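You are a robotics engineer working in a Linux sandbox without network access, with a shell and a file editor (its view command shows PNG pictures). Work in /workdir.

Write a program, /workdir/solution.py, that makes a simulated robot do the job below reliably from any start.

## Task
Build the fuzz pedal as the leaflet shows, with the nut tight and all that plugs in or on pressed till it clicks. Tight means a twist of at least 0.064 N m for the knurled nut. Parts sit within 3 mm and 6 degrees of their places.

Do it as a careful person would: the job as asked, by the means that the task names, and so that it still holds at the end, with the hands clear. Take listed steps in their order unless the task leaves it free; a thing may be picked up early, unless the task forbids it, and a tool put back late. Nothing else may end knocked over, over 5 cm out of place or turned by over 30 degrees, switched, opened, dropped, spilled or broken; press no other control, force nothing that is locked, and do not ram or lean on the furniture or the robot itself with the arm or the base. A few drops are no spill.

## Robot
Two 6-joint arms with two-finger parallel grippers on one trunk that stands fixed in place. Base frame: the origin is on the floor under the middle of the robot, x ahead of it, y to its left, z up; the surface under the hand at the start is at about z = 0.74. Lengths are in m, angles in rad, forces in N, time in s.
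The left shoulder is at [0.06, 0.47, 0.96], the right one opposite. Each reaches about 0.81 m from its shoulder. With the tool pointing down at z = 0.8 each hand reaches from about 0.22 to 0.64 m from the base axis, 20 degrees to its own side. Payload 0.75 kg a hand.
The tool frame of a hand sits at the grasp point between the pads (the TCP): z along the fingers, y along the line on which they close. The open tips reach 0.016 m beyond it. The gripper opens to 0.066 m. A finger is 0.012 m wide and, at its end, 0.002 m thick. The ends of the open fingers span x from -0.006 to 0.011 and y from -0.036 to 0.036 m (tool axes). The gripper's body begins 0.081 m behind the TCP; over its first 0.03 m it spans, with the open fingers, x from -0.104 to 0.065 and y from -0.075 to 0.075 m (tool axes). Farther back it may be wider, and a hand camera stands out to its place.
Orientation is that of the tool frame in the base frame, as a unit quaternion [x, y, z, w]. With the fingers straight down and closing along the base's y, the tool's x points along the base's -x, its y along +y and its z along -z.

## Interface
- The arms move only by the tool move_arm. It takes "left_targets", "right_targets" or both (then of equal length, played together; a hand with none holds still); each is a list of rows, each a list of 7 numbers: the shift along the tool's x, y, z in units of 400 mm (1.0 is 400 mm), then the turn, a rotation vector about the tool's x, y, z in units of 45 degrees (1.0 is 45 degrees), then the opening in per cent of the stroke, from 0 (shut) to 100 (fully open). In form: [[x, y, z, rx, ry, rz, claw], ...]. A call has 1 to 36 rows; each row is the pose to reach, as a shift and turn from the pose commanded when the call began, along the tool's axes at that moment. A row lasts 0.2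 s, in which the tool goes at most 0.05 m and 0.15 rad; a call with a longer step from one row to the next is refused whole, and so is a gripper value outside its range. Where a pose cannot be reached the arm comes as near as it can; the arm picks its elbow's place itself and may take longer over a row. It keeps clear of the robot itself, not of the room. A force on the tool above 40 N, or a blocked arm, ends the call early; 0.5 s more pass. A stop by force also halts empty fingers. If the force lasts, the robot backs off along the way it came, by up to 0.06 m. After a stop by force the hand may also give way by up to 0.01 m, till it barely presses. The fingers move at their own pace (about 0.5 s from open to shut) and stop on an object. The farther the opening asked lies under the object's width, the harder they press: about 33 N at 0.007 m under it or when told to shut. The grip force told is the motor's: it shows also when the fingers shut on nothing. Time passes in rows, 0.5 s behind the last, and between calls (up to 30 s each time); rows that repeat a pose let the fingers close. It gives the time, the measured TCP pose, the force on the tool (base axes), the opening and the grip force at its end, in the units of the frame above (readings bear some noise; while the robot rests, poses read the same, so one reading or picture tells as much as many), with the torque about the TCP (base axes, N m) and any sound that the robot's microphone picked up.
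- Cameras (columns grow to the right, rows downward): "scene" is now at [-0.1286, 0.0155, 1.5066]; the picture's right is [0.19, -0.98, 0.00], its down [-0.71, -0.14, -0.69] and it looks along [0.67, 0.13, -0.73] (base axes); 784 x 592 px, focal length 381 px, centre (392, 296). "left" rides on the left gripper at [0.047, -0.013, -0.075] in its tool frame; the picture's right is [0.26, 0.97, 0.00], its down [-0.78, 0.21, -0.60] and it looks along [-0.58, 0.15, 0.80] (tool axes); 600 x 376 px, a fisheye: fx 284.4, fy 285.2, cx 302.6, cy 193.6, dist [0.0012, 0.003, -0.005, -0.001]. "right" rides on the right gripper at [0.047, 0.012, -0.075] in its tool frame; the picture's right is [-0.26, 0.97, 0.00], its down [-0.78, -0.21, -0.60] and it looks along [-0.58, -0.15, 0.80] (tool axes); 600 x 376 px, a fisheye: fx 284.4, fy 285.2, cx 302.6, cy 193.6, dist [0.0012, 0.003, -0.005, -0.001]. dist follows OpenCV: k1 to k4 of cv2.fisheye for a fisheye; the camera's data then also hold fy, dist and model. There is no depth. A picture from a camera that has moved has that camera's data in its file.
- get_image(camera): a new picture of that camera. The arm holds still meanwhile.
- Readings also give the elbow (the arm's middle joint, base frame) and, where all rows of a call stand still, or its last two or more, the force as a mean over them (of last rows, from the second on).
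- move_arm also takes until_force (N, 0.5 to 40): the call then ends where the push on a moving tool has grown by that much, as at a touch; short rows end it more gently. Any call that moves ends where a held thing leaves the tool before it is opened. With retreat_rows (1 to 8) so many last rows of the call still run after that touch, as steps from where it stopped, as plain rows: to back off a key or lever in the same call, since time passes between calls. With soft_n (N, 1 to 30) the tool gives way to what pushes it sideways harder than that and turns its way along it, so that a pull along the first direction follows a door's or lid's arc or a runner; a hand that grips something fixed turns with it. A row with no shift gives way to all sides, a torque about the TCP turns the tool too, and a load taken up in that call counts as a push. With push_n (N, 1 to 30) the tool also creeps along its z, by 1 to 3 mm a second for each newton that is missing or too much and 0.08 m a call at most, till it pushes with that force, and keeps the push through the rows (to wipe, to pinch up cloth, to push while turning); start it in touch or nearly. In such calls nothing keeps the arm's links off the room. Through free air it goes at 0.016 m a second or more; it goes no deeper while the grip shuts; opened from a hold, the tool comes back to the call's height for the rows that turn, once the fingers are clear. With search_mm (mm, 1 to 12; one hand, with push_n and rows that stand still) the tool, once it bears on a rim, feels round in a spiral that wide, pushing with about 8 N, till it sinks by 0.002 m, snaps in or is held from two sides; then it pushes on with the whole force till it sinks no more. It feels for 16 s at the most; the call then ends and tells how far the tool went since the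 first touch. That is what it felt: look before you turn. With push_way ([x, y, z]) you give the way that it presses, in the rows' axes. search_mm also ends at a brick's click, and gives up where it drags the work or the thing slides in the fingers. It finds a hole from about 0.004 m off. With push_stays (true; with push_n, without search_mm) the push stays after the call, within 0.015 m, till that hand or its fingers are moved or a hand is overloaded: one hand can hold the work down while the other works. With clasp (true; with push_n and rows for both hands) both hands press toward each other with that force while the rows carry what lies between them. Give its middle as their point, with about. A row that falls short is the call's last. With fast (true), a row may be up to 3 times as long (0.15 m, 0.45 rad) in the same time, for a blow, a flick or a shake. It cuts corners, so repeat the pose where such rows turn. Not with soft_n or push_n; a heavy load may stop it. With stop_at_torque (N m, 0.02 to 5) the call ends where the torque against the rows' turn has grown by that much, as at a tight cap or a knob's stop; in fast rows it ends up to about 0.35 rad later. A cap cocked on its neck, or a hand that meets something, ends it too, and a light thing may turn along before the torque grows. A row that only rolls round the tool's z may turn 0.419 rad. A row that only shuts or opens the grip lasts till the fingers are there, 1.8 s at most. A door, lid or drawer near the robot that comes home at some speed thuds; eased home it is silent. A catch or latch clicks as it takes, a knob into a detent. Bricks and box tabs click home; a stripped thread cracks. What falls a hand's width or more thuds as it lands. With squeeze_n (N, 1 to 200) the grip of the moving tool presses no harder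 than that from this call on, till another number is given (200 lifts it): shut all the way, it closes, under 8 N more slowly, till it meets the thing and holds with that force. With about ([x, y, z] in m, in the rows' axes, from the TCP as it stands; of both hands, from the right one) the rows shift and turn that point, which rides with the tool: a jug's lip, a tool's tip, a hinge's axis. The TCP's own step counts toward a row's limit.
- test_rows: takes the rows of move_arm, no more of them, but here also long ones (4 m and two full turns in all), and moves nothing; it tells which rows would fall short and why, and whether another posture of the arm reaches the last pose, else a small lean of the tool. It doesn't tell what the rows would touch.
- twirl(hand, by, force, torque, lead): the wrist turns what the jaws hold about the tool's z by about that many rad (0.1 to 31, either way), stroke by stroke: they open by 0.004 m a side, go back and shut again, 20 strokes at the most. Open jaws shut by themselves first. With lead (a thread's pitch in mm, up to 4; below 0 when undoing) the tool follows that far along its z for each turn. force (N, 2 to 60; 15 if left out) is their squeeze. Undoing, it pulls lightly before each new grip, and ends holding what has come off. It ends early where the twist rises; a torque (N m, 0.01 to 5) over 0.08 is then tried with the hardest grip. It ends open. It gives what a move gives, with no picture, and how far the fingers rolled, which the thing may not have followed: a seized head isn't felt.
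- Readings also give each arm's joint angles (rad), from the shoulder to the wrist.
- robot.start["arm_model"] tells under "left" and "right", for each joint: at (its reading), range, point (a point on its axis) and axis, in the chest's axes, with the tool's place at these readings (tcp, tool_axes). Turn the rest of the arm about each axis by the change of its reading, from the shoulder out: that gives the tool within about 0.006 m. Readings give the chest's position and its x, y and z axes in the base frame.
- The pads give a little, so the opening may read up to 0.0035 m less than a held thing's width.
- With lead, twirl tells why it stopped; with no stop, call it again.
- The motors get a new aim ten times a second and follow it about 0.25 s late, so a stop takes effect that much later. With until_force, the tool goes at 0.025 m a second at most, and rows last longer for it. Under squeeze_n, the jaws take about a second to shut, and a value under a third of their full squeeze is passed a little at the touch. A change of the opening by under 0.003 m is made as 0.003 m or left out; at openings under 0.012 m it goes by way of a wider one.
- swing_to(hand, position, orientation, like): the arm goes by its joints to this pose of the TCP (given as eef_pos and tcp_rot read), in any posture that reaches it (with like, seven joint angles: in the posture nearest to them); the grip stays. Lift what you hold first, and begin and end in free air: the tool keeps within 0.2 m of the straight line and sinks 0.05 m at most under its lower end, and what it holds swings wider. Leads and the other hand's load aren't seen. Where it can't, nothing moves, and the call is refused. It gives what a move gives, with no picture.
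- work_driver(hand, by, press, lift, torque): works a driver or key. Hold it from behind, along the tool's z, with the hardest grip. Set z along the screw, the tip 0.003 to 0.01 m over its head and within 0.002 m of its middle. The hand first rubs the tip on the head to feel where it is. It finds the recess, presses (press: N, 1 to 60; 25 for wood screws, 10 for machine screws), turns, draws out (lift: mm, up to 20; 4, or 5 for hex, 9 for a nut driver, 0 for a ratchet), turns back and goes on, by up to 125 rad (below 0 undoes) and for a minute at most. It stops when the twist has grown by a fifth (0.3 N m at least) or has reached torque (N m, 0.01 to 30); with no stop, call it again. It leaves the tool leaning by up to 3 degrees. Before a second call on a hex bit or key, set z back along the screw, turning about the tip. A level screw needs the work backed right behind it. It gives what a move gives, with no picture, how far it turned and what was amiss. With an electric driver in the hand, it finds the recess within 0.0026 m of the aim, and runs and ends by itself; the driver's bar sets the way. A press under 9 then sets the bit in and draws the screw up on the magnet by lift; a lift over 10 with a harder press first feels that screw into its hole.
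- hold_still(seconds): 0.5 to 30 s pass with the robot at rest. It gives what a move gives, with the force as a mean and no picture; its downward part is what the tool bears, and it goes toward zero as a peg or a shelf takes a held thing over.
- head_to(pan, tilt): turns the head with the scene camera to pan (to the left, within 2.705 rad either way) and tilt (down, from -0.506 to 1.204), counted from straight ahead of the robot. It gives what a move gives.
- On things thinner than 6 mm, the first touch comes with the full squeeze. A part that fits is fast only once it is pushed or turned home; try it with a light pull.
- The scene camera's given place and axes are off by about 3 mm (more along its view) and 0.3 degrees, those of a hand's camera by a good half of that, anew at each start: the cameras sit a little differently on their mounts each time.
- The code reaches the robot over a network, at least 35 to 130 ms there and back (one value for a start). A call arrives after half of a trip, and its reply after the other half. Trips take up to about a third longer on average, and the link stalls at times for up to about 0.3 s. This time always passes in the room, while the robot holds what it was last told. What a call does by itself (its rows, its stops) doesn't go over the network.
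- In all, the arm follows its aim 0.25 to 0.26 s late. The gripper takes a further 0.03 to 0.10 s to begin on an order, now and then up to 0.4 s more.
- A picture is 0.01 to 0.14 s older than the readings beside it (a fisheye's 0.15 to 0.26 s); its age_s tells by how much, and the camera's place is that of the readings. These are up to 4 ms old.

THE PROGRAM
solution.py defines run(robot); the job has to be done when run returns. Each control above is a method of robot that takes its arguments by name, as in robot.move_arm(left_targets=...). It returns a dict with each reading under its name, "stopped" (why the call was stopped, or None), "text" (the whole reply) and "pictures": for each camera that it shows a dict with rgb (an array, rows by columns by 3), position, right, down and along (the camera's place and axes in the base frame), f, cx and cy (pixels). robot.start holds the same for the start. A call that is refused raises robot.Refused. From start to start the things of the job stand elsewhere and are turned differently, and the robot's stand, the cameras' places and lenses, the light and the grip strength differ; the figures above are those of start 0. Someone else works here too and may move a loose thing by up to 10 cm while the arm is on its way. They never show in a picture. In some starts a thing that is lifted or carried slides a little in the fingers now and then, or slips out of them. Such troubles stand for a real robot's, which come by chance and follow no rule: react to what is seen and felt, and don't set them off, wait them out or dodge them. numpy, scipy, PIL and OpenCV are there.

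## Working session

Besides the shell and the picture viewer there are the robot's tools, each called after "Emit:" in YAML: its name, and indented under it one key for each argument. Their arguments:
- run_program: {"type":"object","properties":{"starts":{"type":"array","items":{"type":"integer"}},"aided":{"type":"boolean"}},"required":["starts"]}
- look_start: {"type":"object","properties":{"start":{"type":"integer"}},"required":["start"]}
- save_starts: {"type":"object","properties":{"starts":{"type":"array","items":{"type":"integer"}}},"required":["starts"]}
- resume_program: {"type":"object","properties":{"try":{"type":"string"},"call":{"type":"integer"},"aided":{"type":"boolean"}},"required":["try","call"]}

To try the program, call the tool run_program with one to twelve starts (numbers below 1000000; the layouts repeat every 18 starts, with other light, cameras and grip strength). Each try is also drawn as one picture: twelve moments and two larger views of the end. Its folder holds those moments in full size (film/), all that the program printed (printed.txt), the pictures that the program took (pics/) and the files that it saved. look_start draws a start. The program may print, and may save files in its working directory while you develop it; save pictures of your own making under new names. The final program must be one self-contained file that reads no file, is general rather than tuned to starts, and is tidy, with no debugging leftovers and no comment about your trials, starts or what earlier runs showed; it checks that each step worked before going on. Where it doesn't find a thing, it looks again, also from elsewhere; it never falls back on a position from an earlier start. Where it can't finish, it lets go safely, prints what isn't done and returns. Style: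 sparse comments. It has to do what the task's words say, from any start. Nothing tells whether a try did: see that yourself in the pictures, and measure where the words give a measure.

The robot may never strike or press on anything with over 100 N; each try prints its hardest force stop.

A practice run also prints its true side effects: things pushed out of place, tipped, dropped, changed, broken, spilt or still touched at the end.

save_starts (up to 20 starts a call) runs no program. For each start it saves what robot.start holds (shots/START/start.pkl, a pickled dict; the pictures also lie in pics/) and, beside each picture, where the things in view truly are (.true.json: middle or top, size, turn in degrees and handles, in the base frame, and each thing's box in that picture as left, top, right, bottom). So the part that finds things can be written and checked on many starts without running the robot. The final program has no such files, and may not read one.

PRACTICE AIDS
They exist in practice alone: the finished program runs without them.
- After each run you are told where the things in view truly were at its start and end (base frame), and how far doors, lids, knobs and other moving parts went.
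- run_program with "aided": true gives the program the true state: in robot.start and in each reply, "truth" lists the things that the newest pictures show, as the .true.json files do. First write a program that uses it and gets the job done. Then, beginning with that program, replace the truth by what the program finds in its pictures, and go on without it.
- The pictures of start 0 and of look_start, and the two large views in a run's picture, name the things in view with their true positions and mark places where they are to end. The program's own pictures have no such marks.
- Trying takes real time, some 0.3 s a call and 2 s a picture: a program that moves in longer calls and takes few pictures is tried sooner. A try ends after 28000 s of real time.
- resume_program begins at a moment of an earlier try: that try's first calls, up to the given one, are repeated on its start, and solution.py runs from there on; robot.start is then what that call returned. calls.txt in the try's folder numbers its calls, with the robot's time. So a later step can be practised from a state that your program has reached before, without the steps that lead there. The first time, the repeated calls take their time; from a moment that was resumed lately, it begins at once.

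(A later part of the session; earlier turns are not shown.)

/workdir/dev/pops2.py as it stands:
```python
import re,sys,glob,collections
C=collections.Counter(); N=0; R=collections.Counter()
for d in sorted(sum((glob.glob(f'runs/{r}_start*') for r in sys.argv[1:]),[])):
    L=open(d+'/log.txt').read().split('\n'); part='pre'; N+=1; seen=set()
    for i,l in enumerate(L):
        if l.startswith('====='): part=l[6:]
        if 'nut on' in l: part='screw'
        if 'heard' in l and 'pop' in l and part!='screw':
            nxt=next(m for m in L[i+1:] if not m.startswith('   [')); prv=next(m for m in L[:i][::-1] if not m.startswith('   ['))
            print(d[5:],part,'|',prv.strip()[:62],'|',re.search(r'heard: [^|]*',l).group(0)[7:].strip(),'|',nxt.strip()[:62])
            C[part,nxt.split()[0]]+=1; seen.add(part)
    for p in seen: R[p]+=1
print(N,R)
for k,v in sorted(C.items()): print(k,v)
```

Emit:
run_program:
  starts: [174,175,176,177,178,179,180,181,182,183,184,185]

```text
start 174: the program ran to its end; ended at 1644 s after 1000 calls; force stops 0; side effects: none; picture: runs/075_start174/film.png
truly, at the start (base frame, m): pedal base middle [0.467, -0.162, 0.75], turned -88.0 degrees; pedal cover middle [0.492, -0.248, 0.755], turned -90.0 degrees; switch washer middle [0.46, -0.354, 0.754], turned -71.0 degrees; circuit board middle [0.477, -0.064, 0.756], turned -113.0 degrees; pedal battery middle [0.628, -0.105, 0.748], turned 50.0 degrees; transistor middle [0.398, 0.172, 0.745], turned 148.0 degrees; transistor middle [0.333, 0.132, 0.745], turned 168.0 degrees; white jack socket middle [0.574, -0.121, 0.747], turned 56.0 degrees; black jack socket middle [0.471, 0.159, 0.747], turned -50.0 degrees; red potentiometer middle [0.65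, 0.124, 0.748], turned 19.0 degrees; yellow potentiometer middle [0.565, 0.083, 0.748], turned -156.0 degrees; blue potentiometer middle [0.477, 0.069, 0.748], turned -13.0 degrees; foot switch middle [0.34, 0.071, 0.748], turned -170.0 degrees; knurled nut middle [0.56, -0.422, 0.744], turned 158.0 degrees; red knob middle [0.326, -0.272, 0.748], turned 89.0 degrees; yellow knob middle [0.542, -0.306, 0.748], turned 157.0 degrees
truly, at the end (base frame, m): pedal base middle [0.34, -0.08, 0.75], turned 179.0 degrees; pedal cover middle [0.341, -0.08, 0.76], turned 179.0 degrees; switch washer middle [0.34, -0.058, 0.776], turned -152.0 degrees; circuit board middle [0.34, -0.096, 0.757], turned 179.0 degrees; white jack socket middle [0.356, -0.087, 0.764], turned 180.0 degrees; red potentiometer middle [0.353, -0.135, 0.773], turned 89.0 degrees; yellow potentiometer middle [0.326, -0.134, 0.773], turned -91.0 degrees; blue potentiometer middle [0.34, -0.11, 0.773], turned 89.0 degrees; foot switch middle [0.341, -0.058, 0.777], turned 179.0 degrees; knurled nut middle [0.341, -0.058, 0.782], turned -16.0 degrees; red knob middle [0.353, -0.135, 0.785], turned 179.0 degrees; yellow knob middle [0.326, -0.134, 0.785], turned 180.0 degrees; blue knob middle [0.34, -0.11, 0.785], turned 180.0 degrees; switch topper middle [0.341, -0.058, 0.797], turned -58.0 degrees; thumb nut middle [0.474, 0.502, 0.906], turned -90.0 degrees; guard cage middle [0.474, 0.57, 0.857], turned -90.0 degrees
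fitted 17 unlatched 0 pops 1 tight True real 1333 cpu 132 mem 322

start 175: the program ran to its end; ended at 1420 s after 846 calls; force stops 0; side effects: none; picture: runs/075_start175/film.png
truly, at the start (base frame, m): pedal base middle [0.398, -0.12, 0.75], turned -90.0 degrees; pedal cover middle [0.419, -0.221, 0.755], turned -95.0 degrees; switch washer middle [0.471, -0.315, 0.754], turned -87.0 degrees; circuit board middle [0.419, -0.044, 0.756], turned -88.0 degrees; pedal battery middle [0.396, 0.1, 0.748], turned -49.0 degrees; transistor middle [0.237, 0.093, 0.745], turned 95.0 degrees; transistor middle [0.212, -0.039, 0.745], turned 36.0 degrees; white jack socket middle [0.425, 0.015, 0.747], turned 12.0 degrees; black jack socket middle [0.522, -0.018, 0.747], turned 18.0 degrees; red potentiometer middle [0.327, 0.025, 0.748], turned 157.0 degrees; yellow potentiometer middle [0.329, 0.11, 0.748], turned -12.0 degrees; blue potentiometer middle [0.246, 0.129, 0.748], turned -165.0 degrees; foot switch middle [0.516, -0.134, 0.748], turned -76.0 degrees; knurled nut middle [0.393, -0.287, 0.744], turned -19.0 degrees; red knob middle [0.431, -0.403, 0.748], turned 140.0 degrees; yellow knob middle [0.529, -0.265, 0.748], turned -113.0 degrees
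truly, at the end (base frame, m): pedal base middle [0.397, -0.12, 0.75], turned -89.0 degrees; pedal cover middle [0.397, -0.12, 0.76], turned -89.0 degrees; switch washer middle [0.375, -0.12, 0.776], turned 121.0 degrees; circuit board middle [0.412, -0.12, 0.757], turned -89.0 degrees; pedal battery middle [0.342, -0.121, 0.757], turned -89.0 degrees; transistor middle [0.375, -0.102, 0.763], turned -87.0 degrees; transistor middle [0.375, -0.139, 0.763], turned -90.0 degrees; white jack socket middle [0.403, -0.104, 0.764], turned -89.0 degrees; black jack socket middle [0.403, -0.136, 0.764], turned -89.0 degrees; red potentiometer middle [0.451, -0.105, 0.773], turned 1.0 degrees; yellow potentiometer middle [0.451, -0.132, 0.773], turned -88.0 degrees; blue potentiometer middle [0.427, -0.119, 0.773], turned 1.0 degrees; knurled nut middle [0.375, -0.12, 0.782], turned 79.0 degrees; red knob middle [0.451, -0.105, 0.785], turned -87.0 degrees; yellow knob middle [0.451, -0.132, 0.785], turned -89.0 degrees; blue knob middle [0.427, -0.119, 0.785], turned -89.0 degrees
fitted 17 unlatched 0 pops 1 tight True real 1222 cpu 115 mem 365

start 176: the program ran to its end; ended at 1612 s after 993 calls; force stops 0; side effects: none; picture: runs/075_start176/film.png
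truly, at the start (base frame, m): pedal base middle [0.448, -0.029, 0.75], turned -95.0 degrees; pedal cover middle [0.45, -0.141, 0.755], turned -92.0 degrees; switch washer middle [0.509, -0.262, 0.754], turned -95.0 degrees; circuit board middle [0.476, 0.102, 0.756], turned -90.0 degrees; pedal battery middle [0.286, 0.044, 0.748], turned -92.0 degrees; transistor middle [0.531, 0.194, 0.745], turned 131.0 degrees; white jack socket middle [0.515, 0.037, 0.747], turned -37.0 degrees; black jack socket middle [0.577, -0.106, 0.747], turned -117.0 degrees; red potentiometer middle [0.33, 0.216, 0.748], turned -110.0 degrees; yellow potentiometer middle [0.349, 0.061, 0.748], turned 174.0 degrees; blue potentiometer middle [0.38, 0.16, 0.748], turned -167.0 degrees; foot switch middle [0.337, -0.152, 0.748], turned -78.0 degrees; knurled nut middle [0.341, -0.257, 0.744], turned 126.0 degrees; red knob middle [0.453, -0.27, 0.748], turned -64.0 degrees; yellow knob middle [0.356, -0.205, 0.748], turned -82.0 degrees; blue knob middle [0.594, 0.069, 0.748], turned 138.0 degrees
truly, at the end (base frame, m): pedal base middle [0.352, -0.047, 0.75], turned -86.0 degrees; pedal cover middle [0.351, -0.047, 0.76], turned -86.0 degrees; switch washer middle [0.33, -0.048, 0.776], turned 64.0 degrees; black jack socket middle [0.359, -0.062, 0.764], turned -85.0 degrees; red potentiometer middle [0.404, -0.029, 0.773], turned -85.0 degrees; yellow potentiometer middle [0.407, -0.056, 0.773], turned 4.0 degrees; blue potentiometer middle [0.381, -0.044, 0.773], turned 5.0 degrees; knurled nut middle [0.33, -0.049, 0.782], turned -154.0 degrees; red knob middle [0.404, -0.029, 0.785], turned -85.0 degrees; yellow knob middle [0.407, -0.056, 0.785], turned -85.0 degrees;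 blue knob middle [0.381, -0.044, 0.785], turned -86.0 degrees; switch topper middle [0.33, -0.049, 0.797], turned 60.0 degrees; thumb nut middle [0.424, 0.602, 0.906], turned -90.0 degrees; black block middle [0.409, -0.463, 0.795], turned -90.0 degrees; guard cage middle [0.424, 0.67, 0.857], turned -90.0 degrees; red block middle [0.337, -0.535, 0.783], turned -86.0 degrees
fitted 17 unlatched 0 pops 2 tight True real 1280 cpu 109 mem 322

start 177: the program ran to its end; ended at 1726 s after 964 calls; force stops 0; side effects: none; picture: runs/075_start177/film.png
truly, at the start (base frame, m): pedal base middle [0.287, -0.105, 0.75], turned 5.0 degrees; pedal cover middle [0.47, -0.148, 0.755], turned -91.0 degrees; switch washer middle [0.523, -0.236, 0.754], turned -73.0 degrees; circuit board middle [0.489, 0.093, 0.756], turned -98.0 degrees; pedal battery middle [0.416, 0.231, 0.748], turned 29.0 degrees; transistor middle [0.333, 0.167, 0.745], turned -110.0 degrees; transistor middle [0.446, -0.058, 0.745], turned -61.0 degrees; white jack socket middle [0.262, 0.092, 0.747], turned -18.0 degrees; black jack socket middle [0.494, 0.171, 0.747], turned 3.0 degrees; red potentiometer middle [0.579, 0.142, 0.748], turned 71.0 degrees; yellow potentiometer middle [0.433, 0.013, 0.748], turned -177.0 degrees; blue potentiometer middle [0.348, 0.078, 0.748], turned -52.0 degrees; foot switch middle [0.511, 0.239, 0.748], turned 83.0 degrees; knurled nut middle [0.549, -0.309, 0.744], turned 135.0 degrees; red knob middle [0.38, -0.076, 0.748], turned -177.0 degrees; yellow knob middle [0.435, -0.306, 0.748], turned -178.0 degrees
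truly, at the end (base frame, m): pedal base middle [0.311, -0.09, 0.75], turned -1.0 degrees; pedal cover middle [0.312, -0.09, 0.76], turned -1.0 degrees; switch washer middle [0.311, -0.112, 0.776], turned 159.0 degrees; circuit board middle [0.311, -0.075, 0.757], turned -1.0 degrees; yellow potentiometer middle [0.326, -0.036, 0.773], turned 90.0 degrees; foot switch middle [0.311, -0.112, 0.777], turned -1.0 degrees; knurled nut middle [0.311, -0.112, 0.782], turned 136.0 degrees; red knob middle [0.299, -0.036, 0.785], turned -3.0 degrees; yellow knob middle [0.326, -0.036, 0.785], turned -3.0 degrees; blue knob middle [0.312, -0.06, 0.785], turned 0.0 degrees; switch topper middle [0.311, -0.112, 0.797], turned 9.0 degrees; thumb nut middle [0.424, 0.602, 0.906], turned -90.0 degrees; black block middle [0.409, -0.463, 0.795], turned -90.0 degrees; guard cage middle [0.424, 0.67, 0.857], turned -90.0 degrees; red block middle [0.337, -0.535, 0.783], turned -86.0 degrees; teal block middle [0.409, -0.535, 0.77], turned -94.0 degrees
fitted 17 unlatched 0 pops 0 tight True real 1357 cpu 158 mem 324

start 178: the program ran to its end; ended at 1988 s after 1031 calls; force stops 0; side effects: none; picture: runs/075_start178/film.png
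truly, at the start (base frame, m): pedal base middle [0.442, -0.09, 0.75], turned -90.0 degrees; pedal cover middle [0.44, -0.18, 0.755], turned -81.0 degrees; switch washer middle [0.491, -0.258, 0.754], turned -85.0 degrees; circuit board middle [0.433, 0.014, 0.756], turned -110.0 degrees; pedal battery middle [0.279, -0.038, 0.748], turned 138.0 degrees; transistor middle [0.475, 0.175, 0.745], turned -37.0 degrees; transistor middle [0.534, 0.142, 0.745], turned 10.0 degrees; white jack socket middle [0.319, 0.076, 0.747], turned 12.0 degrees; black jack socket middle [0.371, 0.168, 0.747], turned 139.0 degrees; red potentiometer middle [0.562, -0.042, 0.748], turned 34.0 degrees; yellow potentiometer middle [0.426, 0.105, 0.748], turned 38.0 degrees; blue potentiometer middle [0.558, 0.034, 0.748], turned -69.0 degrees; foot switch middle [0.567, 0.222, 0.748], turned -1.0 degrees; knurled nut middle [0.371, -0.267, 0.744], turned -155.0 degrees; red knob middle [0.499, -0.323, 0.748], turned 142.0 degrees; yellow knob middle [0.549, -0.151, 0.748], turned -51.0 degrees
truly, at the end (base frame, m): pedal base middle [0.348, -0.102, 0.75], turned -56.0 degrees; pedal cover middle [0.348, -0.102, 0.76], turned -56.0 degrees; switch washer middle [0.33, -0.115, 0.776], turned -54.0 degrees; circuit board middle [0.36, -0.093, 0.757], turned -56.0 degrees; pedal battery middle [0.303, -0.133, 0.757], turned -56.0 degrees; transistor middle [0.319, -0.099, 0.763], turned -148.0 degrees; red potentiometer middle [0.385, -0.061, 0.773], turned -147.0 degrees; blue potentiometer middle [0.372, -0.085, 0.773], turned -146.0 degrees; foot switch middle [0.329, -0.114, 0.777], turned 34.0 degrees; knurled nut middle [0.329, -0.114, 0.782], turned 19.0 degrees; red knob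 middle [0.385, -0.061, 0.785], turned -58.0 degrees; yellow knob middle [0.4, -0.083, 0.785], turned -55.0 degrees; blue knob middle [0.372, -0.085, 0.785], turned -54.0 degrees; switch topper middle [0.329, -0.114, 0.797], turned 52.0 degrees; thumb nut middle [0.424, 0.552, 0.906], turned -90.0 degrees; guard cage middle [0.424, 0.62, 0.857], turned -90.0 degrees
fitted 17 unlatched 0 pops 1 tight True real 2312 cpu 1046 mem 327

start 179: the program ran to its end; ended at 1544 s after 932 calls; force stops 0; side effects: none; picture: runs/075_start179/film.png
truly, at the start (base frame, m): pedal base middle [0.451, -0.074, 0.75], turned -87.0 degrees; pedal cover middle [0.457, -0.169, 0.755], turned -103.0 degrees; switch washer middle [0.479, -0.266, 0.754], turned -104.0 degrees; circuit board middle [0.404, 0.047, 0.756], turned -109.0 degrees; pedal battery middle [0.339, 0.191, 0.748], turned -31.0 degrees; transistor middle [0.256, 0.067, 0.745], turned 109.0 degrees; white jack socket middle [0.511, 0.061, 0.747], turned 24.0 degrees; black jack socket middle [0.451, 0.13, 0.747], turned 175.0 degrees; red potentiometer middle [0.503, 0.17, 0.748], turned 0.0 degrees; yellow potentiometer middle [0.271, 0.024, 0.748], turned 14.0 degrees; blue potentiometer middle [0.377, -0.261, 0.748], turned 55.0 degrees; foot switch middle [0.333, -0.035, 0.748], turned 96.0 degrees; knurled nut middle [0.451, -0.339, 0.744], turned 49.0 degrees; red knob middle [0.328, -0.334, 0.748], turned -97.0 degrees; yellow knob middle [0.561, -0.284, 0.748], turned 81.0 degrees; blue knob middle [0.262, -0.091, 0.748], turned 51.0 degrees
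truly, at the end (base frame, m): pedal base middle [0.333, -0.081, 0.75], turned -29.0 degrees; pedal cover middle [0.332, -0.082, 0.76], turned -29.0 degrees; switch washer middle [0.322, -0.1, 0.776], turned 30.0 degrees; circuit board middle [0.34, -0.068, 0.757], turned -29.0 degrees; red potentiometer middle [0.347, -0.028, 0.773], turned 61.0 degrees; yellow potentiometer middle [0.371, -0.041, 0.773], turned 61.0 degrees; blue potentiometer middle [0.347, -0.055, 0.773], turned 62.0 degrees; foot switch middle [0.322, -0.101, 0.777], turned -120.0 degrees; knurled nut middle [0.322, -0.101, 0.782], turned -34.0 degrees; red knob middle [0.347, -0.028, 0.786], turned -31.0 degrees; yellow knob middle [0.371, -0.041, 0.785], turned -30.0 degrees; blue knob middle [0.347, -0.055, 0.785], turned -31.0 degrees; switch topper middle [0.322, -0.101, 0.797], turned 109.0 degrees; thumb nut middle [0.424, 0.552, 0.906], turned -90.0 degrees; guard cage middle [0.424, 0.62, 0.857], turned -90.0 degrees; black block middle [0.409, -0.513, 0.795], turned -90.0 degrees
fitted 17 unlatched 0 pops 4 tight True real 1257 cpu 112 mem 328

start 180: the program ran to its end; ended at 1584 s after 959 calls; force stops 0; side effects: none; picture: runs/075_start180/film.png
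truly, at the start (base frame, m): pedal base middle [0.441, 0.007, 0.75], turned -79.0 degrees; pedal cover middle [0.431, -0.1, 0.755], turned -86.0 degrees; switch washer middle [0.564, -0.158, 0.754], turned -86.0 degrees; circuit board middle [0.467, 0.1, 0.756], turned -98.0 degrees; pedal battery middle [0.597, 0.282, 0.748], turned -66.0 degrees; transistor middle [0.553, 0.138, 0.745], turned -74.0 degrees; transistor middle [0.325, 0.175, 0.745], turned 33.0 degrees; white jack socket middle [0.444, 0.162, 0.747], turned -116.0 degrees; black jack socket middle [0.609, 0.182, 0.747], turned -76.0 degrees; red potentiometer middle [0.49, 0.297, 0.748], turned 168.0 degrees; yellow potentiometer middle [0.601, 0.013, 0.748], turned -77.0 degrees; blue potentiometer middle [0.442, 0.202, 0.748], turned 172.0 degrees; foot switch middle [0.288, 0.092, 0.748], turned 58.0 degrees; knurled nut middle [0.436, -0.19, 0.744], turned -104.0 degrees; red knob middle [0.567, -0.034, 0.748], turned 116.0 degrees; yellow knob middle [0.386, -0.247, 0.748], turned 43.0 degrees
truly, at the end (base frame, m): pedal base middle [0.354, 0.051, 0.75], turned 179.0 degrees; pedal cover middle [0.355, 0.051, 0.76], turned 179.0 degrees; switch washer middle [0.355, 0.072, 0.776], turned -33.0 degrees; knurled nut middle [0.355, 0.073, 0.782], turned 38.0 degrees; red knob middle [0.367, -0.004, 0.785], turned 180.0 degrees; yellow knob middle [0.34, -0.003, 0.785], turned 180.0 degrees; blue knob middle [0.354, 0.021, 0.785], turned 180.0 degrees; switch topper middle [0.355, 0.073, 0.797], turned 41.0 degrees; thumb nut middle [0.424, 0.652, 0.906], turned -90.0 degrees; black block middle [0.409, -0.413, 0.795], turned -90.0 degrees; red block middle [0.337, -0.485, 0.783],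 turned -86.0 degrees; teal block middle [0.409, -0.485, 0.77], turned -94.0 degrees; yellow block middle [0.337, -0.413, 0.758], turned -89.0 degrees; red block middle [0.481, -0.413, 0.783], turned -92.0 degrees; scrap tray middle [0.377, 0.492, 0.755], turned -90.0 degrees; blown valve middle [0.517, 0.471, 0.786], turned -90.0 degrees
fitted 17 unlatched 0 pops 2 tight True real 1321 cpu 153 mem 328

start 181: the program ran to its end; ended at 1672 s after 979 calls; force stops 0; side effects: none; picture: runs/075_start181/film.png
truly, at the start (base frame, m): pedal base middle [0.369, -0.064, 0.75], turned -90.0 degrees; pedal cover middle [0.392, -0.198, 0.755], turned -90.0 degrees; switch washer middle [0.466, -0.275, 0.754], turned -110.0 degrees; circuit board middle [0.406, 0.058, 0.756], turned -73.0 degrees; pedal battery middle [0.333, 0.248, 0.748], turned -78.0 degrees; transistor middle [0.3, 0.181, 0.745], turned 29.0 degrees; transistor middle [0.249, -0.018, 0.745], turned -103.0 degrees; white jack socket middle [0.241, 0.078, 0.747], turned -86.0 degrees; black jack socket middle [0.499, -0.073, 0.747], turned 13.0 degrees; red potentiometer middle [0.431, 0.16, 0.748], turned 116.0 degrees; yellow potentiometer middle [0.572, 0.145, 0.748], turned 90.0 degrees; blue potentiometer middle [0.475, 0.24, 0.748], turned 72.0 degrees; foot switch middle [0.54, -0.125, 0.748], turned -112.0 degrees; knurled nut middle [0.529, 0.062, 0.744], turned 125.0 degrees; red knob middle [0.404, -0.264, 0.748], turned -80.0 degrees; yellow knob middle [0.557, -0.187, 0.748], turned 92.0 degrees
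truly, at the end (base frame, m): pedal base middle [0.375, -0.024, 0.75], turned -84.0 degrees; pedal cover middle [0.375, -0.024, 0.76], turned -84.0 degrees; switch washer middle [0.354, -0.026, 0.776], turned -23.0 degrees; black jack socket middle [0.383, -0.039, 0.764], turned -85.0 degrees; red potentiometer middle [0.428, -0.005, 0.773], turned 5.0 degrees; yellow potentiometer middle [0.43, -0.032, 0.773], turned 6.0 degrees; blue potentiometer middle [0.405, -0.021, 0.773], turned 96.0 degrees; foot switch middle [0.353, -0.026, 0.777], turned -174.0 degrees; knurled nut middle [0.353, -0.026, 0.782], turned 166.0 degrees; red knob middle [0.428, -0.005, 0.785], turned -85.0 degrees; yellow knob middle [0.43, -0.032, 0.785], turned -84.0 degrees; blue knob middle [0.405, -0.021, 0.785], turned -85.0 degrees; switch topper middle [0.353, -0.026, 0.797], turned -54.0 degrees; thumb nut middle [0.374, 0.552, 0.906], turned -90.0 degrees; guard cage middle [0.374, 0.62, 0.857], turned -90.0 degrees; thumb nut middle [0.374, 0.688, 0.906], turned -90.0 degrees
fitted 17 unlatched 0 pops 0 tight True real 1337 cpu 170 mem 324

start 182: the program ran to its end; ended at 1589 s after 930 calls; force stops 0; side effects: none; picture: runs/075_start182/film.png
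truly, at the start (base frame, m): pedal base middle [0.41, 0.088, 0.75], turned -97.0 degrees; pedal cover middle [0.442, 0.002, 0.755], turned -90.0 degrees; switch washer middle [0.517, -0.076, 0.754], turned -85.0 degrees; circuit board middle [0.442, 0.218, 0.756], turned -90.0 degrees; pedal battery middle [0.295, 0.263, 0.748], turned 41.0 degrees; transistor middle [0.481, 0.151, 0.745], turned 4.0 degrees; white jack socket middle [0.522, 0.165, 0.747], turned 28.0 degrees; black jack socket middle [0.561, 0.289, 0.747], turned 143.0 degrees; red potentiometer middle [0.53, 0.108, 0.748], turned 93.0 degrees; yellow potentiometer middle [0.333, 0.191, 0.748], turned -122.0 degrees; blue potentiometer middle [0.575, 0.236, 0.748], turned 140.0 degrees; foot switch middle [0.273, 0.123, 0.748], turned -126.0 degrees; knurled nut middle [0.572, 0.168, 0.744], turned 102.0 degrees; red knob middle [0.399, -0.09, 0.748], turned -148.0 degrees; yellow knob middle [0.584, -0.048, 0.748], turned 79.0 degrees; blue knob middle [0.358, -0.141, 0.748], turned -2.0 degrees
truly, at the end (base frame, m): pedal base middle [0.322, 0.058, 0.75], turned -21.0 degrees; pedal cover middle [0.322, 0.058, 0.76], turned -21.0 degrees; switch washer middle [0.314, 0.037, 0.776], turned -21.0 degrees; knurled nut middle [0.314, 0.037, 0.782], turned 19.0 degrees; red knob middle [0.329, 0.113, 0.785], turned -20.0 degrees; yellow knob middle [0.354, 0.103, 0.785], turned -23.0 degrees; blue knob middle [0.333, 0.086, 0.785], turned -20.0 degrees; switch topper middle [0.314, 0.037, 0.797], turned -28.0 degrees; red block middle [0.337, -0.385, 0.783], turned -86.0 degrees; teal block middle [0.409, -0.385, 0.77], turned -94.0 degrees; black block middle [0.409, -0.313, 0.795], turned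 -90.0 degrees; diffuser board middle [0.454, -0.54, 0.762], turned -90.0 degrees; blown valve middle [0.517, 0.571, 0.786], turned -90.0 degrees; thumb nut middle [0.424, 0.752, 0.906], turned -90.0 degrees; scrap tray middle [0.377, 0.592, 0.755], turned -90.0 degrees; yellow block middle [0.337, -0.313, 0.758], turned -89.0 degrees
fitted 17 unlatched 0 pops 0 tight True real 1280 cpu 122 mem 327

start 183: the program ran to its end; ended at 1449 s after 885 calls; force stops 0; side effects: none; picture: runs/075_start183/film.png
truly, at the start (base frame, m): pedal base middle [0.354, -0.371, 0.75], turned -85.0 degrees; pedal cover middle [0.442, -0.117, 0.755], turned 133.0 degrees; switch washer middle [0.566, -0.172, 0.754], turned -71.0 degrees; circuit board middle [0.505, 0.053, 0.756], turned -94.0 degrees; pedal battery middle [0.392, 0.145, 0.748], turned 130.0 degrees; transistor middle [0.587, 0.006, 0.745], turned 156.0 degrees; transistor middle [0.34, -0.127, 0.745], turned 99.0 degrees; white jack socket middle [0.363, 0.044, 0.747], turned 169.0 degrees; black jack socket middle [0.385, 0.232, 0.747], turned 30.0 degrees; red potentiometer middle [0.468, 0.168, 0.748], turned -31.0 degrees; yellow potentiometer middle [0.292, 0.158, 0.748], turned -163.0 degrees; blue potentiometer middle [0.292, -0.12, 0.748], turned -71.0 degrees; foot switch middle [0.53, 0.183, 0.748], turned 77.0 degrees; knurled nut middle [0.532, -0.354, 0.744], turned 118.0 degrees; red knob middle [0.464, -0.351, 0.748], turned -158.0 degrees; yellow knob middle [0.53, -0.259, 0.748], turned -102.0 degrees
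truly, at the end (base frame, m): pedal base middle [0.306, 0.067, 0.75], turned 178.0 degrees; pedal cover middle [0.306, 0.066, 0.76], turned 177.0 degrees; switch washer middle [0.307, 0.088, 0.776], turned -32.0 degrees; red potentiometer middle [0.316, 0.012, 0.773], turned 88.0 degrees; yellow potentiometer middle [0.289, 0.013, 0.773], turned -94.0 degrees; blue potentiometer middle [0.304, 0.037, 0.773], turned 87.0 degrees; knurled nut middle [0.307, 0.088, 0.782], turned 178.0 degrees; red knob middle [0.316, 0.012, 0.785], turned 176.0 degrees; yellow knob middle [0.289, 0.013, 0.785], turned 178.0 degrees; blue knob middle [0.304, 0.037, 0.785], turned 178.0 degrees; switch topper middle [0.307, 0.088, 0.797], turned -90.0 degrees; thumb nut middle [0.424, 0.552, 0.906], turned -90.0 degrees; guard cage middle [0.424, 0.62, 0.857], turned -90.0 degrees; thumb nut middle [0.424, 0.688, 0.906], turned -90.0 degrees; valve shield middle [0.424, 0.62, 0.838], turned -90.0 degrees; black block middle [0.409, -0.513, 0.795], turned -90.0 degrees
fitted 17 unlatched 0 pops 1 tight True real 1226 cpu 128 mem 329

start 184: the program ran to its end; ended at 1607 s after 954 calls; force stops 0; side effects: none; picture: runs/075_start184/film.png
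truly, at the start (base frame, m): pedal base middle [0.444, -0.066, 0.75], turned -94.0 degrees; pedal cover middle [0.417, -0.171, 0.755], turned -89.0 degrees; switch washer middle [0.54, -0.268, 0.754], turned -100.0 degrees; circuit board middle [0.462, 0.056, 0.756], turned -85.0 degrees; pedal battery middle [0.605, -0.072, 0.748], turned 92.0 degrees; transistor middle [0.472, -0.006, 0.745], turned -82.0 degrees; transistor middle [0.592, 0.132, 0.745], turned -162.0 degrees; white jack socket middle [0.268, 0.071, 0.747], turned -168.0 degrees; black jack socket middle [0.459, 0.243, 0.747], turned 159.0 degrees; red potentiometer middle [0.297, -0.09, 0.748], turned 66.0 degrees; yellow potentiometer middle [0.493, 0.128, 0.748], turned -91.0 degrees; blue potentiometer middle [0.352, 0.189, 0.748], turned 126.0 degrees; foot switch middle [0.599, -0.142, 0.748], turned 2.0 degrees; knurled nut middle [0.296, -0.204, 0.744], turned 69.0 degrees; red knob middle [0.385, -0.284, 0.748], turned -82.0 degrees; yellow knob middle [0.433, -0.271, 0.748], turned -145.0 degrees
truly, at the end (base frame, m): pedal base middle [0.327, 0.052, 0.75], turned 167.0 degrees; pedal cover middle [0.327, 0.052, 0.76], turned 167.0 degrees; switch washer middle [0.332, 0.073, 0.776], turned 16.0 degrees; red potentiometer middle [0.327, -0.004, 0.773], turned 76.0 degrees; yellow potentiometer middle [0.301, 0.003, 0.773], turned 77.0 degrees; blue potentiometer middle [0.32, 0.023, 0.773], turned 76.0 degrees; knurled nut middle [0.332, 0.073, 0.782], turned 157.0 degrees; red knob middle [0.327, -0.004, 0.785], turned 166.0 degrees; yellow knob middle [0.301, 0.003, 0.785], turned 166.0 degrees; blue knob middle [0.32, 0.023, 0.785], turned 166.0 degrees; switch topper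 middle [0.332, 0.073, 0.797], turned 70.0 degrees; thumb nut middle [0.424, 0.552, 0.906], turned -90.0 degrees; guard cage middle [0.424, 0.62, 0.857], turned -90.0 degrees; thumb nut middle [0.424, 0.688, 0.906], turned -90.0 degrees; black block middle [0.409, -0.513, 0.795], turned -90.0 degrees; valve shield middle [0.424, 0.62, 0.838], turned -90.0 degrees
fitted 17 unlatched 0 pops 0 tight True real 1284 cpu 132 mem 328

start 185: the program ran to its end; ended at 1626 s after 972 calls; force stops 0; side effects: none; picture: runs/075_start185/film.png
truly, at the start (base frame, m): pedal base middle [0.379, 0.014, 0.75], turned -95.0 degrees; pedal cover middle [0.445, -0.077, 0.755], turned -91.0 degrees; switch washer middle [0.438, -0.179, 0.754], turned -89.0 degrees; circuit board middle [0.544, 0.091, 0.756], turned -67.0 degrees; pedal battery middle [0.426, 0.26, 0.748], turned 15.0 degrees; transistor middle [0.322, 0.18, 0.745], turned -62.0 degrees; transistor middle [0.599, 0.198, 0.745], turned -103.0 degrees; white jack socket middle [0.379, 0.161, 0.747], turned -46.0 degrees; black jack socket middle [0.539, 0.164, 0.747], turned -26.0 degrees; red potentiometer middle [0.346, -0.068, 0.748], turned -90.0 degrees; yellow potentiometer middle [0.269, 0.165, 0.748], turned -26.0 degrees; blue potentiometer middle [0.455, 0.367, 0.748], turned -1.0 degrees; foot switch middle [0.416, 0.153, 0.748], turned 92.0 degrees; knurled nut middle [0.574, -0.143, 0.744], turned -28.0 degrees; red knob middle [0.548, 0.02, 0.748], turned -177.0 degrees; yellow knob middle [0.381, -0.144, 0.748], turned 34.0 degrees
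truly, at the end (base frame, m): pedal base middle [0.353, 0.075, 0.75], turned -139.0 degrees; pedal cover middle [0.353, 0.076, 0.76], turned -139.0 degrees; switch washer middle [0.338, 0.091, 0.776], turned -168.0 degrees; knurled nut middle [0.338, 0.092, 0.782], turned 9.0 degrees; red knob middle [0.399, 0.044, 0.785], turned -139.0 degrees; yellow knob middle [0.378, 0.026, 0.785], turned -138.0 degrees; blue knob middle [0.373, 0.053, 0.785], turned -139.0 degrees; switch topper middle [0.338, 0.092, 0.797], turned -134.0 degrees; thumb nut middle [0.424, 0.652, 0.906], turned -90.0 degrees; red block middle [0.337, -0.485, 0.783], turned -86.0 degrees; black block middle [0.409, -0.413, 0.795], turned -90.0 degrees; teal block middle [0.409, -0.485, 0.77], turned -94.0 degrees; yellow block middle [0.337, -0.413, 0.758], turned -89.0 degrees; red block middle [0.481, -0.413, 0.783], turned -92.0 degrees; blown valve middle [0.517, 0.471, 0.786], turned -90.0 degrees; scrap tray middle [0.377, 0.492, 0.755], turned -90.0 degrees
fitted 17 unlatched 0 pops 0 tight True real 1260 cpu 117 mem 342
```

```bash
cd /workdir && python3 dev/pops2.py 075 | head -20; for r in runs/075_start*; do echo $r $(grep -c "^NUT" $r/log.txt) $(awk '/nut on/{f=1} /===== cap/{f=0} f && /heard.*pop/' $r/log.txt | wc -l) $(grep -E "rises" $r/log.txt | cut -c1-160);  done; grep -E "CRASH|BAFFLED|DISOWN" runs/075_start*/log.txt | head; grep -E "Trouble" runs/075_start*/log.txt | cut -c11-140
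```

```text
075_start175 cap | PRESS 8 [0.6  1.   2.72] [ 0.9  1.  12. ] | pop | let go 0.032 0.1
075_start176 red knob | ENTER 8.3 [ 1.76  2.1  15.13] [-1.4 -3.9  7.2] | pop | FEEL 15.1 [-0.94 -1.94  4.97]
075_start178 blue knob | ENTER 8.3 [ 0.47  1.58 12.36] [-1.3 -1.5  6.7] | pop | FEEL 12.4 [0.6  1.13 2.19]
075_start179 yellow pot | PRESS 20 [ 0.2   1.66 -1.01] [ 1.5  3.  18.8] | pop | let go 0.0258 0.1
075_start179 switch | PRESS 20 [ 0.21  0.06 -0.63] [ 1.8  1.9 18.9] | pop | let go 0.0269 0.1
075_start179 blue knob | note 167 point blue knob score 0.00 d [0. 0. 0.] [ 0.    0.    | pop | note 168 point blue knob score 0.00 d [0. 0. 0.] [ 0.    0.   
075_start179 red knob | ENTER 8.3 [-0.47  0.52 11.91] [-3.9 -4.2  7.6] | pop | FEEL 11.9 [-1.75 -1.98  6.77]
075_start180 cap | ENTER 2.5 [0.31 0.26 4.03] [-4.2 -9.9  2.7] | pop | ENTER -1.0 [0.32 2.71 4.2 ] [0.5 1.7 5.8]
075_start180 cap | note 157 sight base score 0.44 d [0.55 0.83 1.58] [ 0.36 -0.7  | pop | PUSH cap 8 [-0.27  0.39  0.79] [ 1.6 -0.5 14.8]
075_start183 cap | PRESS 8 [ 0.32  0.71 -0.1 ] [ 0.1  1.6 10. ] | pop | let go 0.0315 0.0
12 Counter({'cap': 3, 'red knob': 2, 'blue knob': 2, 'yellow pot': 1, 'switch': 1})
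('blue knob', 'FEEL') 1
('blue knob', 'note') 1
('cap', 'ENTER') 1
('cap', 'PUSH') 1
('cap', 'let') 2
('red knob', 'FEEL') 2
('switch', 'let') 1
('yellow pot', 'let') 1
runs/075_start174 11 1 rises [-0.06 0.03 -0.01 0.07 0.08 0.08 0.09 0.08 0.06 0.11 0.08 0.08 0.11 0.18 0.24] 0.0191 32 0.07436938964801955
runs/075_start175 11 0 rises [0.15 0.09 0.1 0.16 0.16 0.1 ] 0.0198 11 0.049710307634364057
runs/075_start176 11 1 rises [ 0.08 0.04 0.05 -0. 0.04 0.08 0.12 0.16 0.14 0.14] 0.0192 22 0.05077658417520335
runs/075_start177 11 0 rises [0.09 0.1 0.1 0.09 0.1 0.06 0.12 0.08 0.11 0.15 0.12 0.14] 0.0191 21 0.05971718733237666
runs/075_start178 12 0 rises [0.11 0.09 0.12 0.16 0.07 0.09 0.13 0.13 0.18] 0.0198 16 0.060375198667703675
runs/075_start179 11 0 rises [0.08 0.09 0.11 0.15 0.13 0.1 0.12 0.15 0.11 0.13 0.21] 0.0197 18 0.07050006801672763
runs/075_start180 11 0 rises [0.03 0.1 0.09 0.08 0.1 0.06 0.11 0.09 0.12 0.11 0.12 0.14 0.13 0.1 0.1 ] 0.0199 27 0.049491145031384354
runs/075_start181 12 0 rises [0.11 0.15 0.12 0.15] 0.02 8 0.0503029488585333
runs/075_start182 11 0 rises [0.01 0.07 0.1 0.08 0.1 0.13 0.11 0.06 0.13 0.18 0.24] 0.0191 22 0.059574911771748354
runs/075_start183 11 0 rises [0.09 0.1 0.1 0.09 0.14 0.14 0.15] 0.0194 12 0.048671096771213354
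runs/075_start184 12 0 rises [0.04 0.15 0.08 0.14 0.16 0.21] 0.0198 12 0.0644972570989511
runs/075_start185 11 0 rises [ 0.03 0.05 0.06 0.08 0.08 0.06 0.04 -0.02 0.07 0.13 0.11 0.1 0.14 0.08 0.13 0.25] 0.0192 40 0.06973440958913064
runs/075_start178/log.txt:BAFFLED cap True
runs/075_start178/log.txt:BAFFLED cap False
runs/075_start178/log.txt:BAFFLED cap True
runs/075_start178/log.txt:BAFFLED cap False
runs/075_start178/log.txt:BAFFLED cap True
runs/075_start178/log.txt:BAFFLED cap False
runs/075_start178/log.txt:BAFFLED cap True
runs/075_start178/log.txt:BAFFLED cap False
tart175/log.txt:Trouble with fitting the black jack: the black jack needs another grasp
tart176/log.txt:Trouble with fitting the black jack: the black jack sits badly in the fingers
tart176/log.txt:Trouble with fitting the red knob: the red knob does not go home
tart177/log.txt:Trouble with fitting the transistor 2: the transistor 2 is not where it was
tart177/log.txt:Trouble with fitting the black jack: the black jack needs another grasp
tart178/log.txt:Trouble with fitting the transistor 2: the transistor 2 does not go home
tart178/log.txt:Trouble with tightening the nut: stopped in row 7 (right hand): the held thing left the tool; the commanded pose i
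tart178/log.txt:Trouble with tightening the nut: stopped in row 11 (right hand): the held thing left the tool; the commanded pose 
tart179/log.txt:Trouble with fitting the transistor 2: the transistor 2 does not go home
tart179/log.txt:Trouble with fitting the red pot: stopped in row 16 (left hand): the held thing left the tool; the commanded pose 
tart180/log.txt:Trouble with fitting the yellow pot: the yellow pot is not where it was
tart180/log.txt:Trouble with fitting the red knob: the red knob is not where it was
tart181/log.txt:Trouble with fitting the battery: the pedal is not where it was
tart181/log.txt:Trouble with tightening the nut: stopped in row 9 (right hand): the held thing left the tool; the commanded pose i
tart181/log.txt:Trouble with tightening the nut: stopped in row 10 (right hand): the held thing left the tool; the commanded pose 
tart184/log.txt:Trouble with placing the base: the base is not where it was
tart184/log.txt:Trouble with fitting the battery: the battery does not go home
tart184/log.txt:Trouble with tightening the nut: stopped in row 6 (left hand): the held thing left the tool; the commanded pose is
tart185/log.txt:Trouble with fitting the transistor 1: the transistor 1 does not go home
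tart185/log.txt:Trouble with fitting the switch: the switch is not where it was
tart185/log.txt:Trouble with fitting the cover: the cover is not in the fingers
```

```bash
cd /workdir && awk '/===== cap/{f=1} f' runs/075_start179/log.txt | grep -vE "note.*(sight|inspect|locate)|unmoved|load on pedal|slid\?|straddle|^gap|pointer" | cut -c1-140; echo; grep -E "checkpoint|search|Trouble" runs/075_start178/log.txt | cut -c1-140
```

```text
===== cap
take right cap miss [ 0.41 -0.59  0.3 ] tilt 14
ABOVE [0.03 0.9  8.6 ]
ENTER 2.5 [0.1  0.6  4.94] [-0.4 -1.2  7.2]
ENTER -1.0 [0.96 1.08 2.29] [-0.7 -1.8  7.7]
PRESS 8 [0.29 0.15 1.07] [0.  0.2 8.6]
let go 0.0316 0.1
PUSH cap 8 [-0.06 -1.87  0.2 ] [-0.8 -1.6 11.5]
   [827 move_arm] heard: snap
PUSH cap 14 [-0.13 -1.98 -0.71] [ 1.5  0.8 17.7]
== checkpoint 829 cap t=1398.8 real=1129
===== blue knob
take right blue knob miss [-0.35 -0.38  0.21] tilt 14
ABOVE [ 0.63  0.62 15.55]
ENTER 8.3 [ 0.03  0.47 10.15] [ 0.  -0.7  5.9]
ENTER 3.7 [-0.33  0.43  3.96] [ 1.6 -0.2  1.7]
ENTER -1.0 [-0.21  0.09  0.36] [0.3 0.4 1.9]
PRESS 8 [-0.12  0.06  0.14] [-1.3 -0.6 11.1]
PRESS 14 [-0.13 -0.1  -0.09] [ 1.5  1.1 15.5]
   [849 move_arm] heard: snap
PRESS 20 [-0.17 -0.78 -2.43] [ 2.   2.  19.1]
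let go 0.0287 0.1
  note 167 point blue knob score 0.00 d [0. 0. 0.] [ 0.    0.   -8.84]
   [855 move_arm] heard: pop
   [857 move_arm] heard: snap
  note 168 point blue knob score 0.00 d [0. 0. 0.] [ 0.    0.   -1.46]
== checkpoint 860 blue knob t=1441.8 real=1167
===== yellow knob
take right yellow knob miss [0.88 2.28 1.06] tilt 0
ABOVE [-0.45 -0.25 12.47]
ENTER 8.3 [-0.47  0.2   8.67] [-5.2 -7.6  1.5]
ENTER 3.7 [-0.69 -0.16  5.42] [-1.1  0.5  1.3]
ENTER -1.0 [-0.47  0.13  2.83] [ 0.3 -1.1  7.1]
PRESS 8 [-0.48 -0.06  2.73] [ 1.4  1.4 11.3]
PRESS 14 [-0.58 -0.16  2.63] [ 1.6  1.8 16.1]
   [880 move_arm] heard: snap
PRESS 20 [-0.82 -0.68  0.12] [-0.2  0.5 18.3]
let go 0.0287 0.1
  note 175 point yellow knob score 0.00 d [0. 0. 0.] [0.   0.   7.12]
  note 176 point yellow knob score 0.00 d [0. 0. 0.] [0.   0.   2.96]
  note 177 point yellow knob score 0.00 d [0. 0. 0.] [ 0.    0.   -0.59]
== checkpoint 896 yellow knob t=1494.4 real=1224
===== red knob
take right red knob miss [-0.13 -1.52  0.71] tilt 0
ABOVE [ 0.72  0.83 17.29]
ENTER 8.3 [-0.05  0.15 11.58] [ 0.3 -0.3 10.4]
ABOVE [-0.32  0.32 14.8 ]
ENTER 8.3 [-0.47  0.52 11.91] [-3.9 -4.2  7.6]
   [922 move_arm] heard: pop
FEEL 11.9 [-1.75 -1.98  6.77]
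   [923 move_arm] heard: snap
SINK [-1.26 -1.34  1.49]
PRESS 8 [-1.39 -1.36  1.39] [-1.  -1.6 10.9]
   [925 move_arm] heard: snap
PRESS 14 [-1.4  -1.31  0.27] [-0.6 -0.5 16.2]
let go 0.0286 0.0
  note 188 point red knob score 0.00 d [0. 0. 0.] [ 0.    0.   -1.04]
== checkpoint 931 red knob t=1539.0 real=1255

== checkpoint 59 survey t=97.1 real=301
== checkpoint 73 arranged t=149.6 real=337
== checkpoint 95 battery t=184.0 real=357
== checkpoint 126 board t=226.2 real=388
== checkpoint 186 transistor 1 t=325.8 real=456
Trouble with fitting the transistor 2: the transistor 2 does not go home
  note 43 search transistor 2 score 0.58 d [0.06 0.07 0.04] [0. 0. 0.]
  note 44 search transistor 2 score 0.57 d [0.07 0.07 0.05] [0. 0. 0.]
== checkpoint 278 transistor 2 t=490.4 real=551
== checkpoint 318 black jack t=554.2 real=582
== checkpoint 342 white jack t=591.8 real=603
== checkpoint 393 blue pot t=678.9 real=648
== checkpoint 433 yellow pot t=742.1 real=684
== checkpoint 485 red pot t=819.4 real=734
== checkpoint 535 switch t=913.5 real=789
== checkpoint 565 cover t=952.0 real=814
== checkpoint 593 washer t=989.3 real=837
== checkpoint 615 nut on t=1022.7 real=858
Trouble with tightening the nut: stopped in row 7 (right hand): the held thing left the tool; the commanded pose is now the measured one
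Trouble with tightening the nut: stopped in row 11 (right hand): the held thing left the tool; the commanded pose is now the measured one
== checkpoint 836 nut t=1438.8 real=1107
  note 161 search cap score 0.59 d [ 0.86 -0.14  0.66] [0. 0. 0.]
  note 162 search cap score 0.58 d [0.36 0.23 3.44] [0. 0. 0.]
  note 163 search cap score 0.58 d [-0.46 -0.07 -2.78] [0. 0. 0.]
  note 164 search cap score 0.63 d [-0.   -0.47 -2.24] [0. 0. 0.]
  note 165 search cap score 0.59 d [-0.02  0.26 -0.49] [0. 0. 0.]
  note 166 search cap score 0.60 d [-0.02  0.55  1.93] [0. 0. 0.]
  note 167 search cap score 0.62 d [ 0.06 -0.26 -2.43] [0. 0. 0.]
  note 168 search cap score 0.63 d [ 0.53 -0.07 -2.52] [0. 0. 0.]
  note 169 search cap score 0.59 d [-1.1  -0.08  0.09] [0. 0. 0.]
  note 170 search cap score 0.64 d [-0.08 -0.1   0.23] [0. 0. 0.]
  note 171 search cap score 0.57 d [-0.22 -0.18 -0.14] [0. 0. 0.]
  note 172 search cap score 0.66 d [-0.3  -0.39  0.68] [0. 0. 0.]
  note 173 search cap score 0.62 d [-0.66  0.33 -0.86] [0. 0. 0.]
  note 174 search cap score 0.63 d [ 0.04  0.08 -0.75] [0. 0. 0.]
  note 175 search cap score 0.65 d [ 0.58 -0.72 -0.06] [0. 0. 0.]
  note 176 search cap score 0.70 d [ 0.6  -0.68  0.01] [0. 0. 0.]
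  note 177 search base score 0.64 d [ 8.57 -3.3   0.68] [0. 0. 0.]
  note 178 search base score 0.66 d [ 8.64 -3.19  0.66] [0. 0. 0.]
== checkpoint 937 cap t=1858.6 real=2211
== checkpoint 979 blue knob t=1915.4 real=2262
== checkpoint 1005 yellow knob t=1948.2 real=2287
== checkpoint 1030 red knob t=1983.9 real=2311
```

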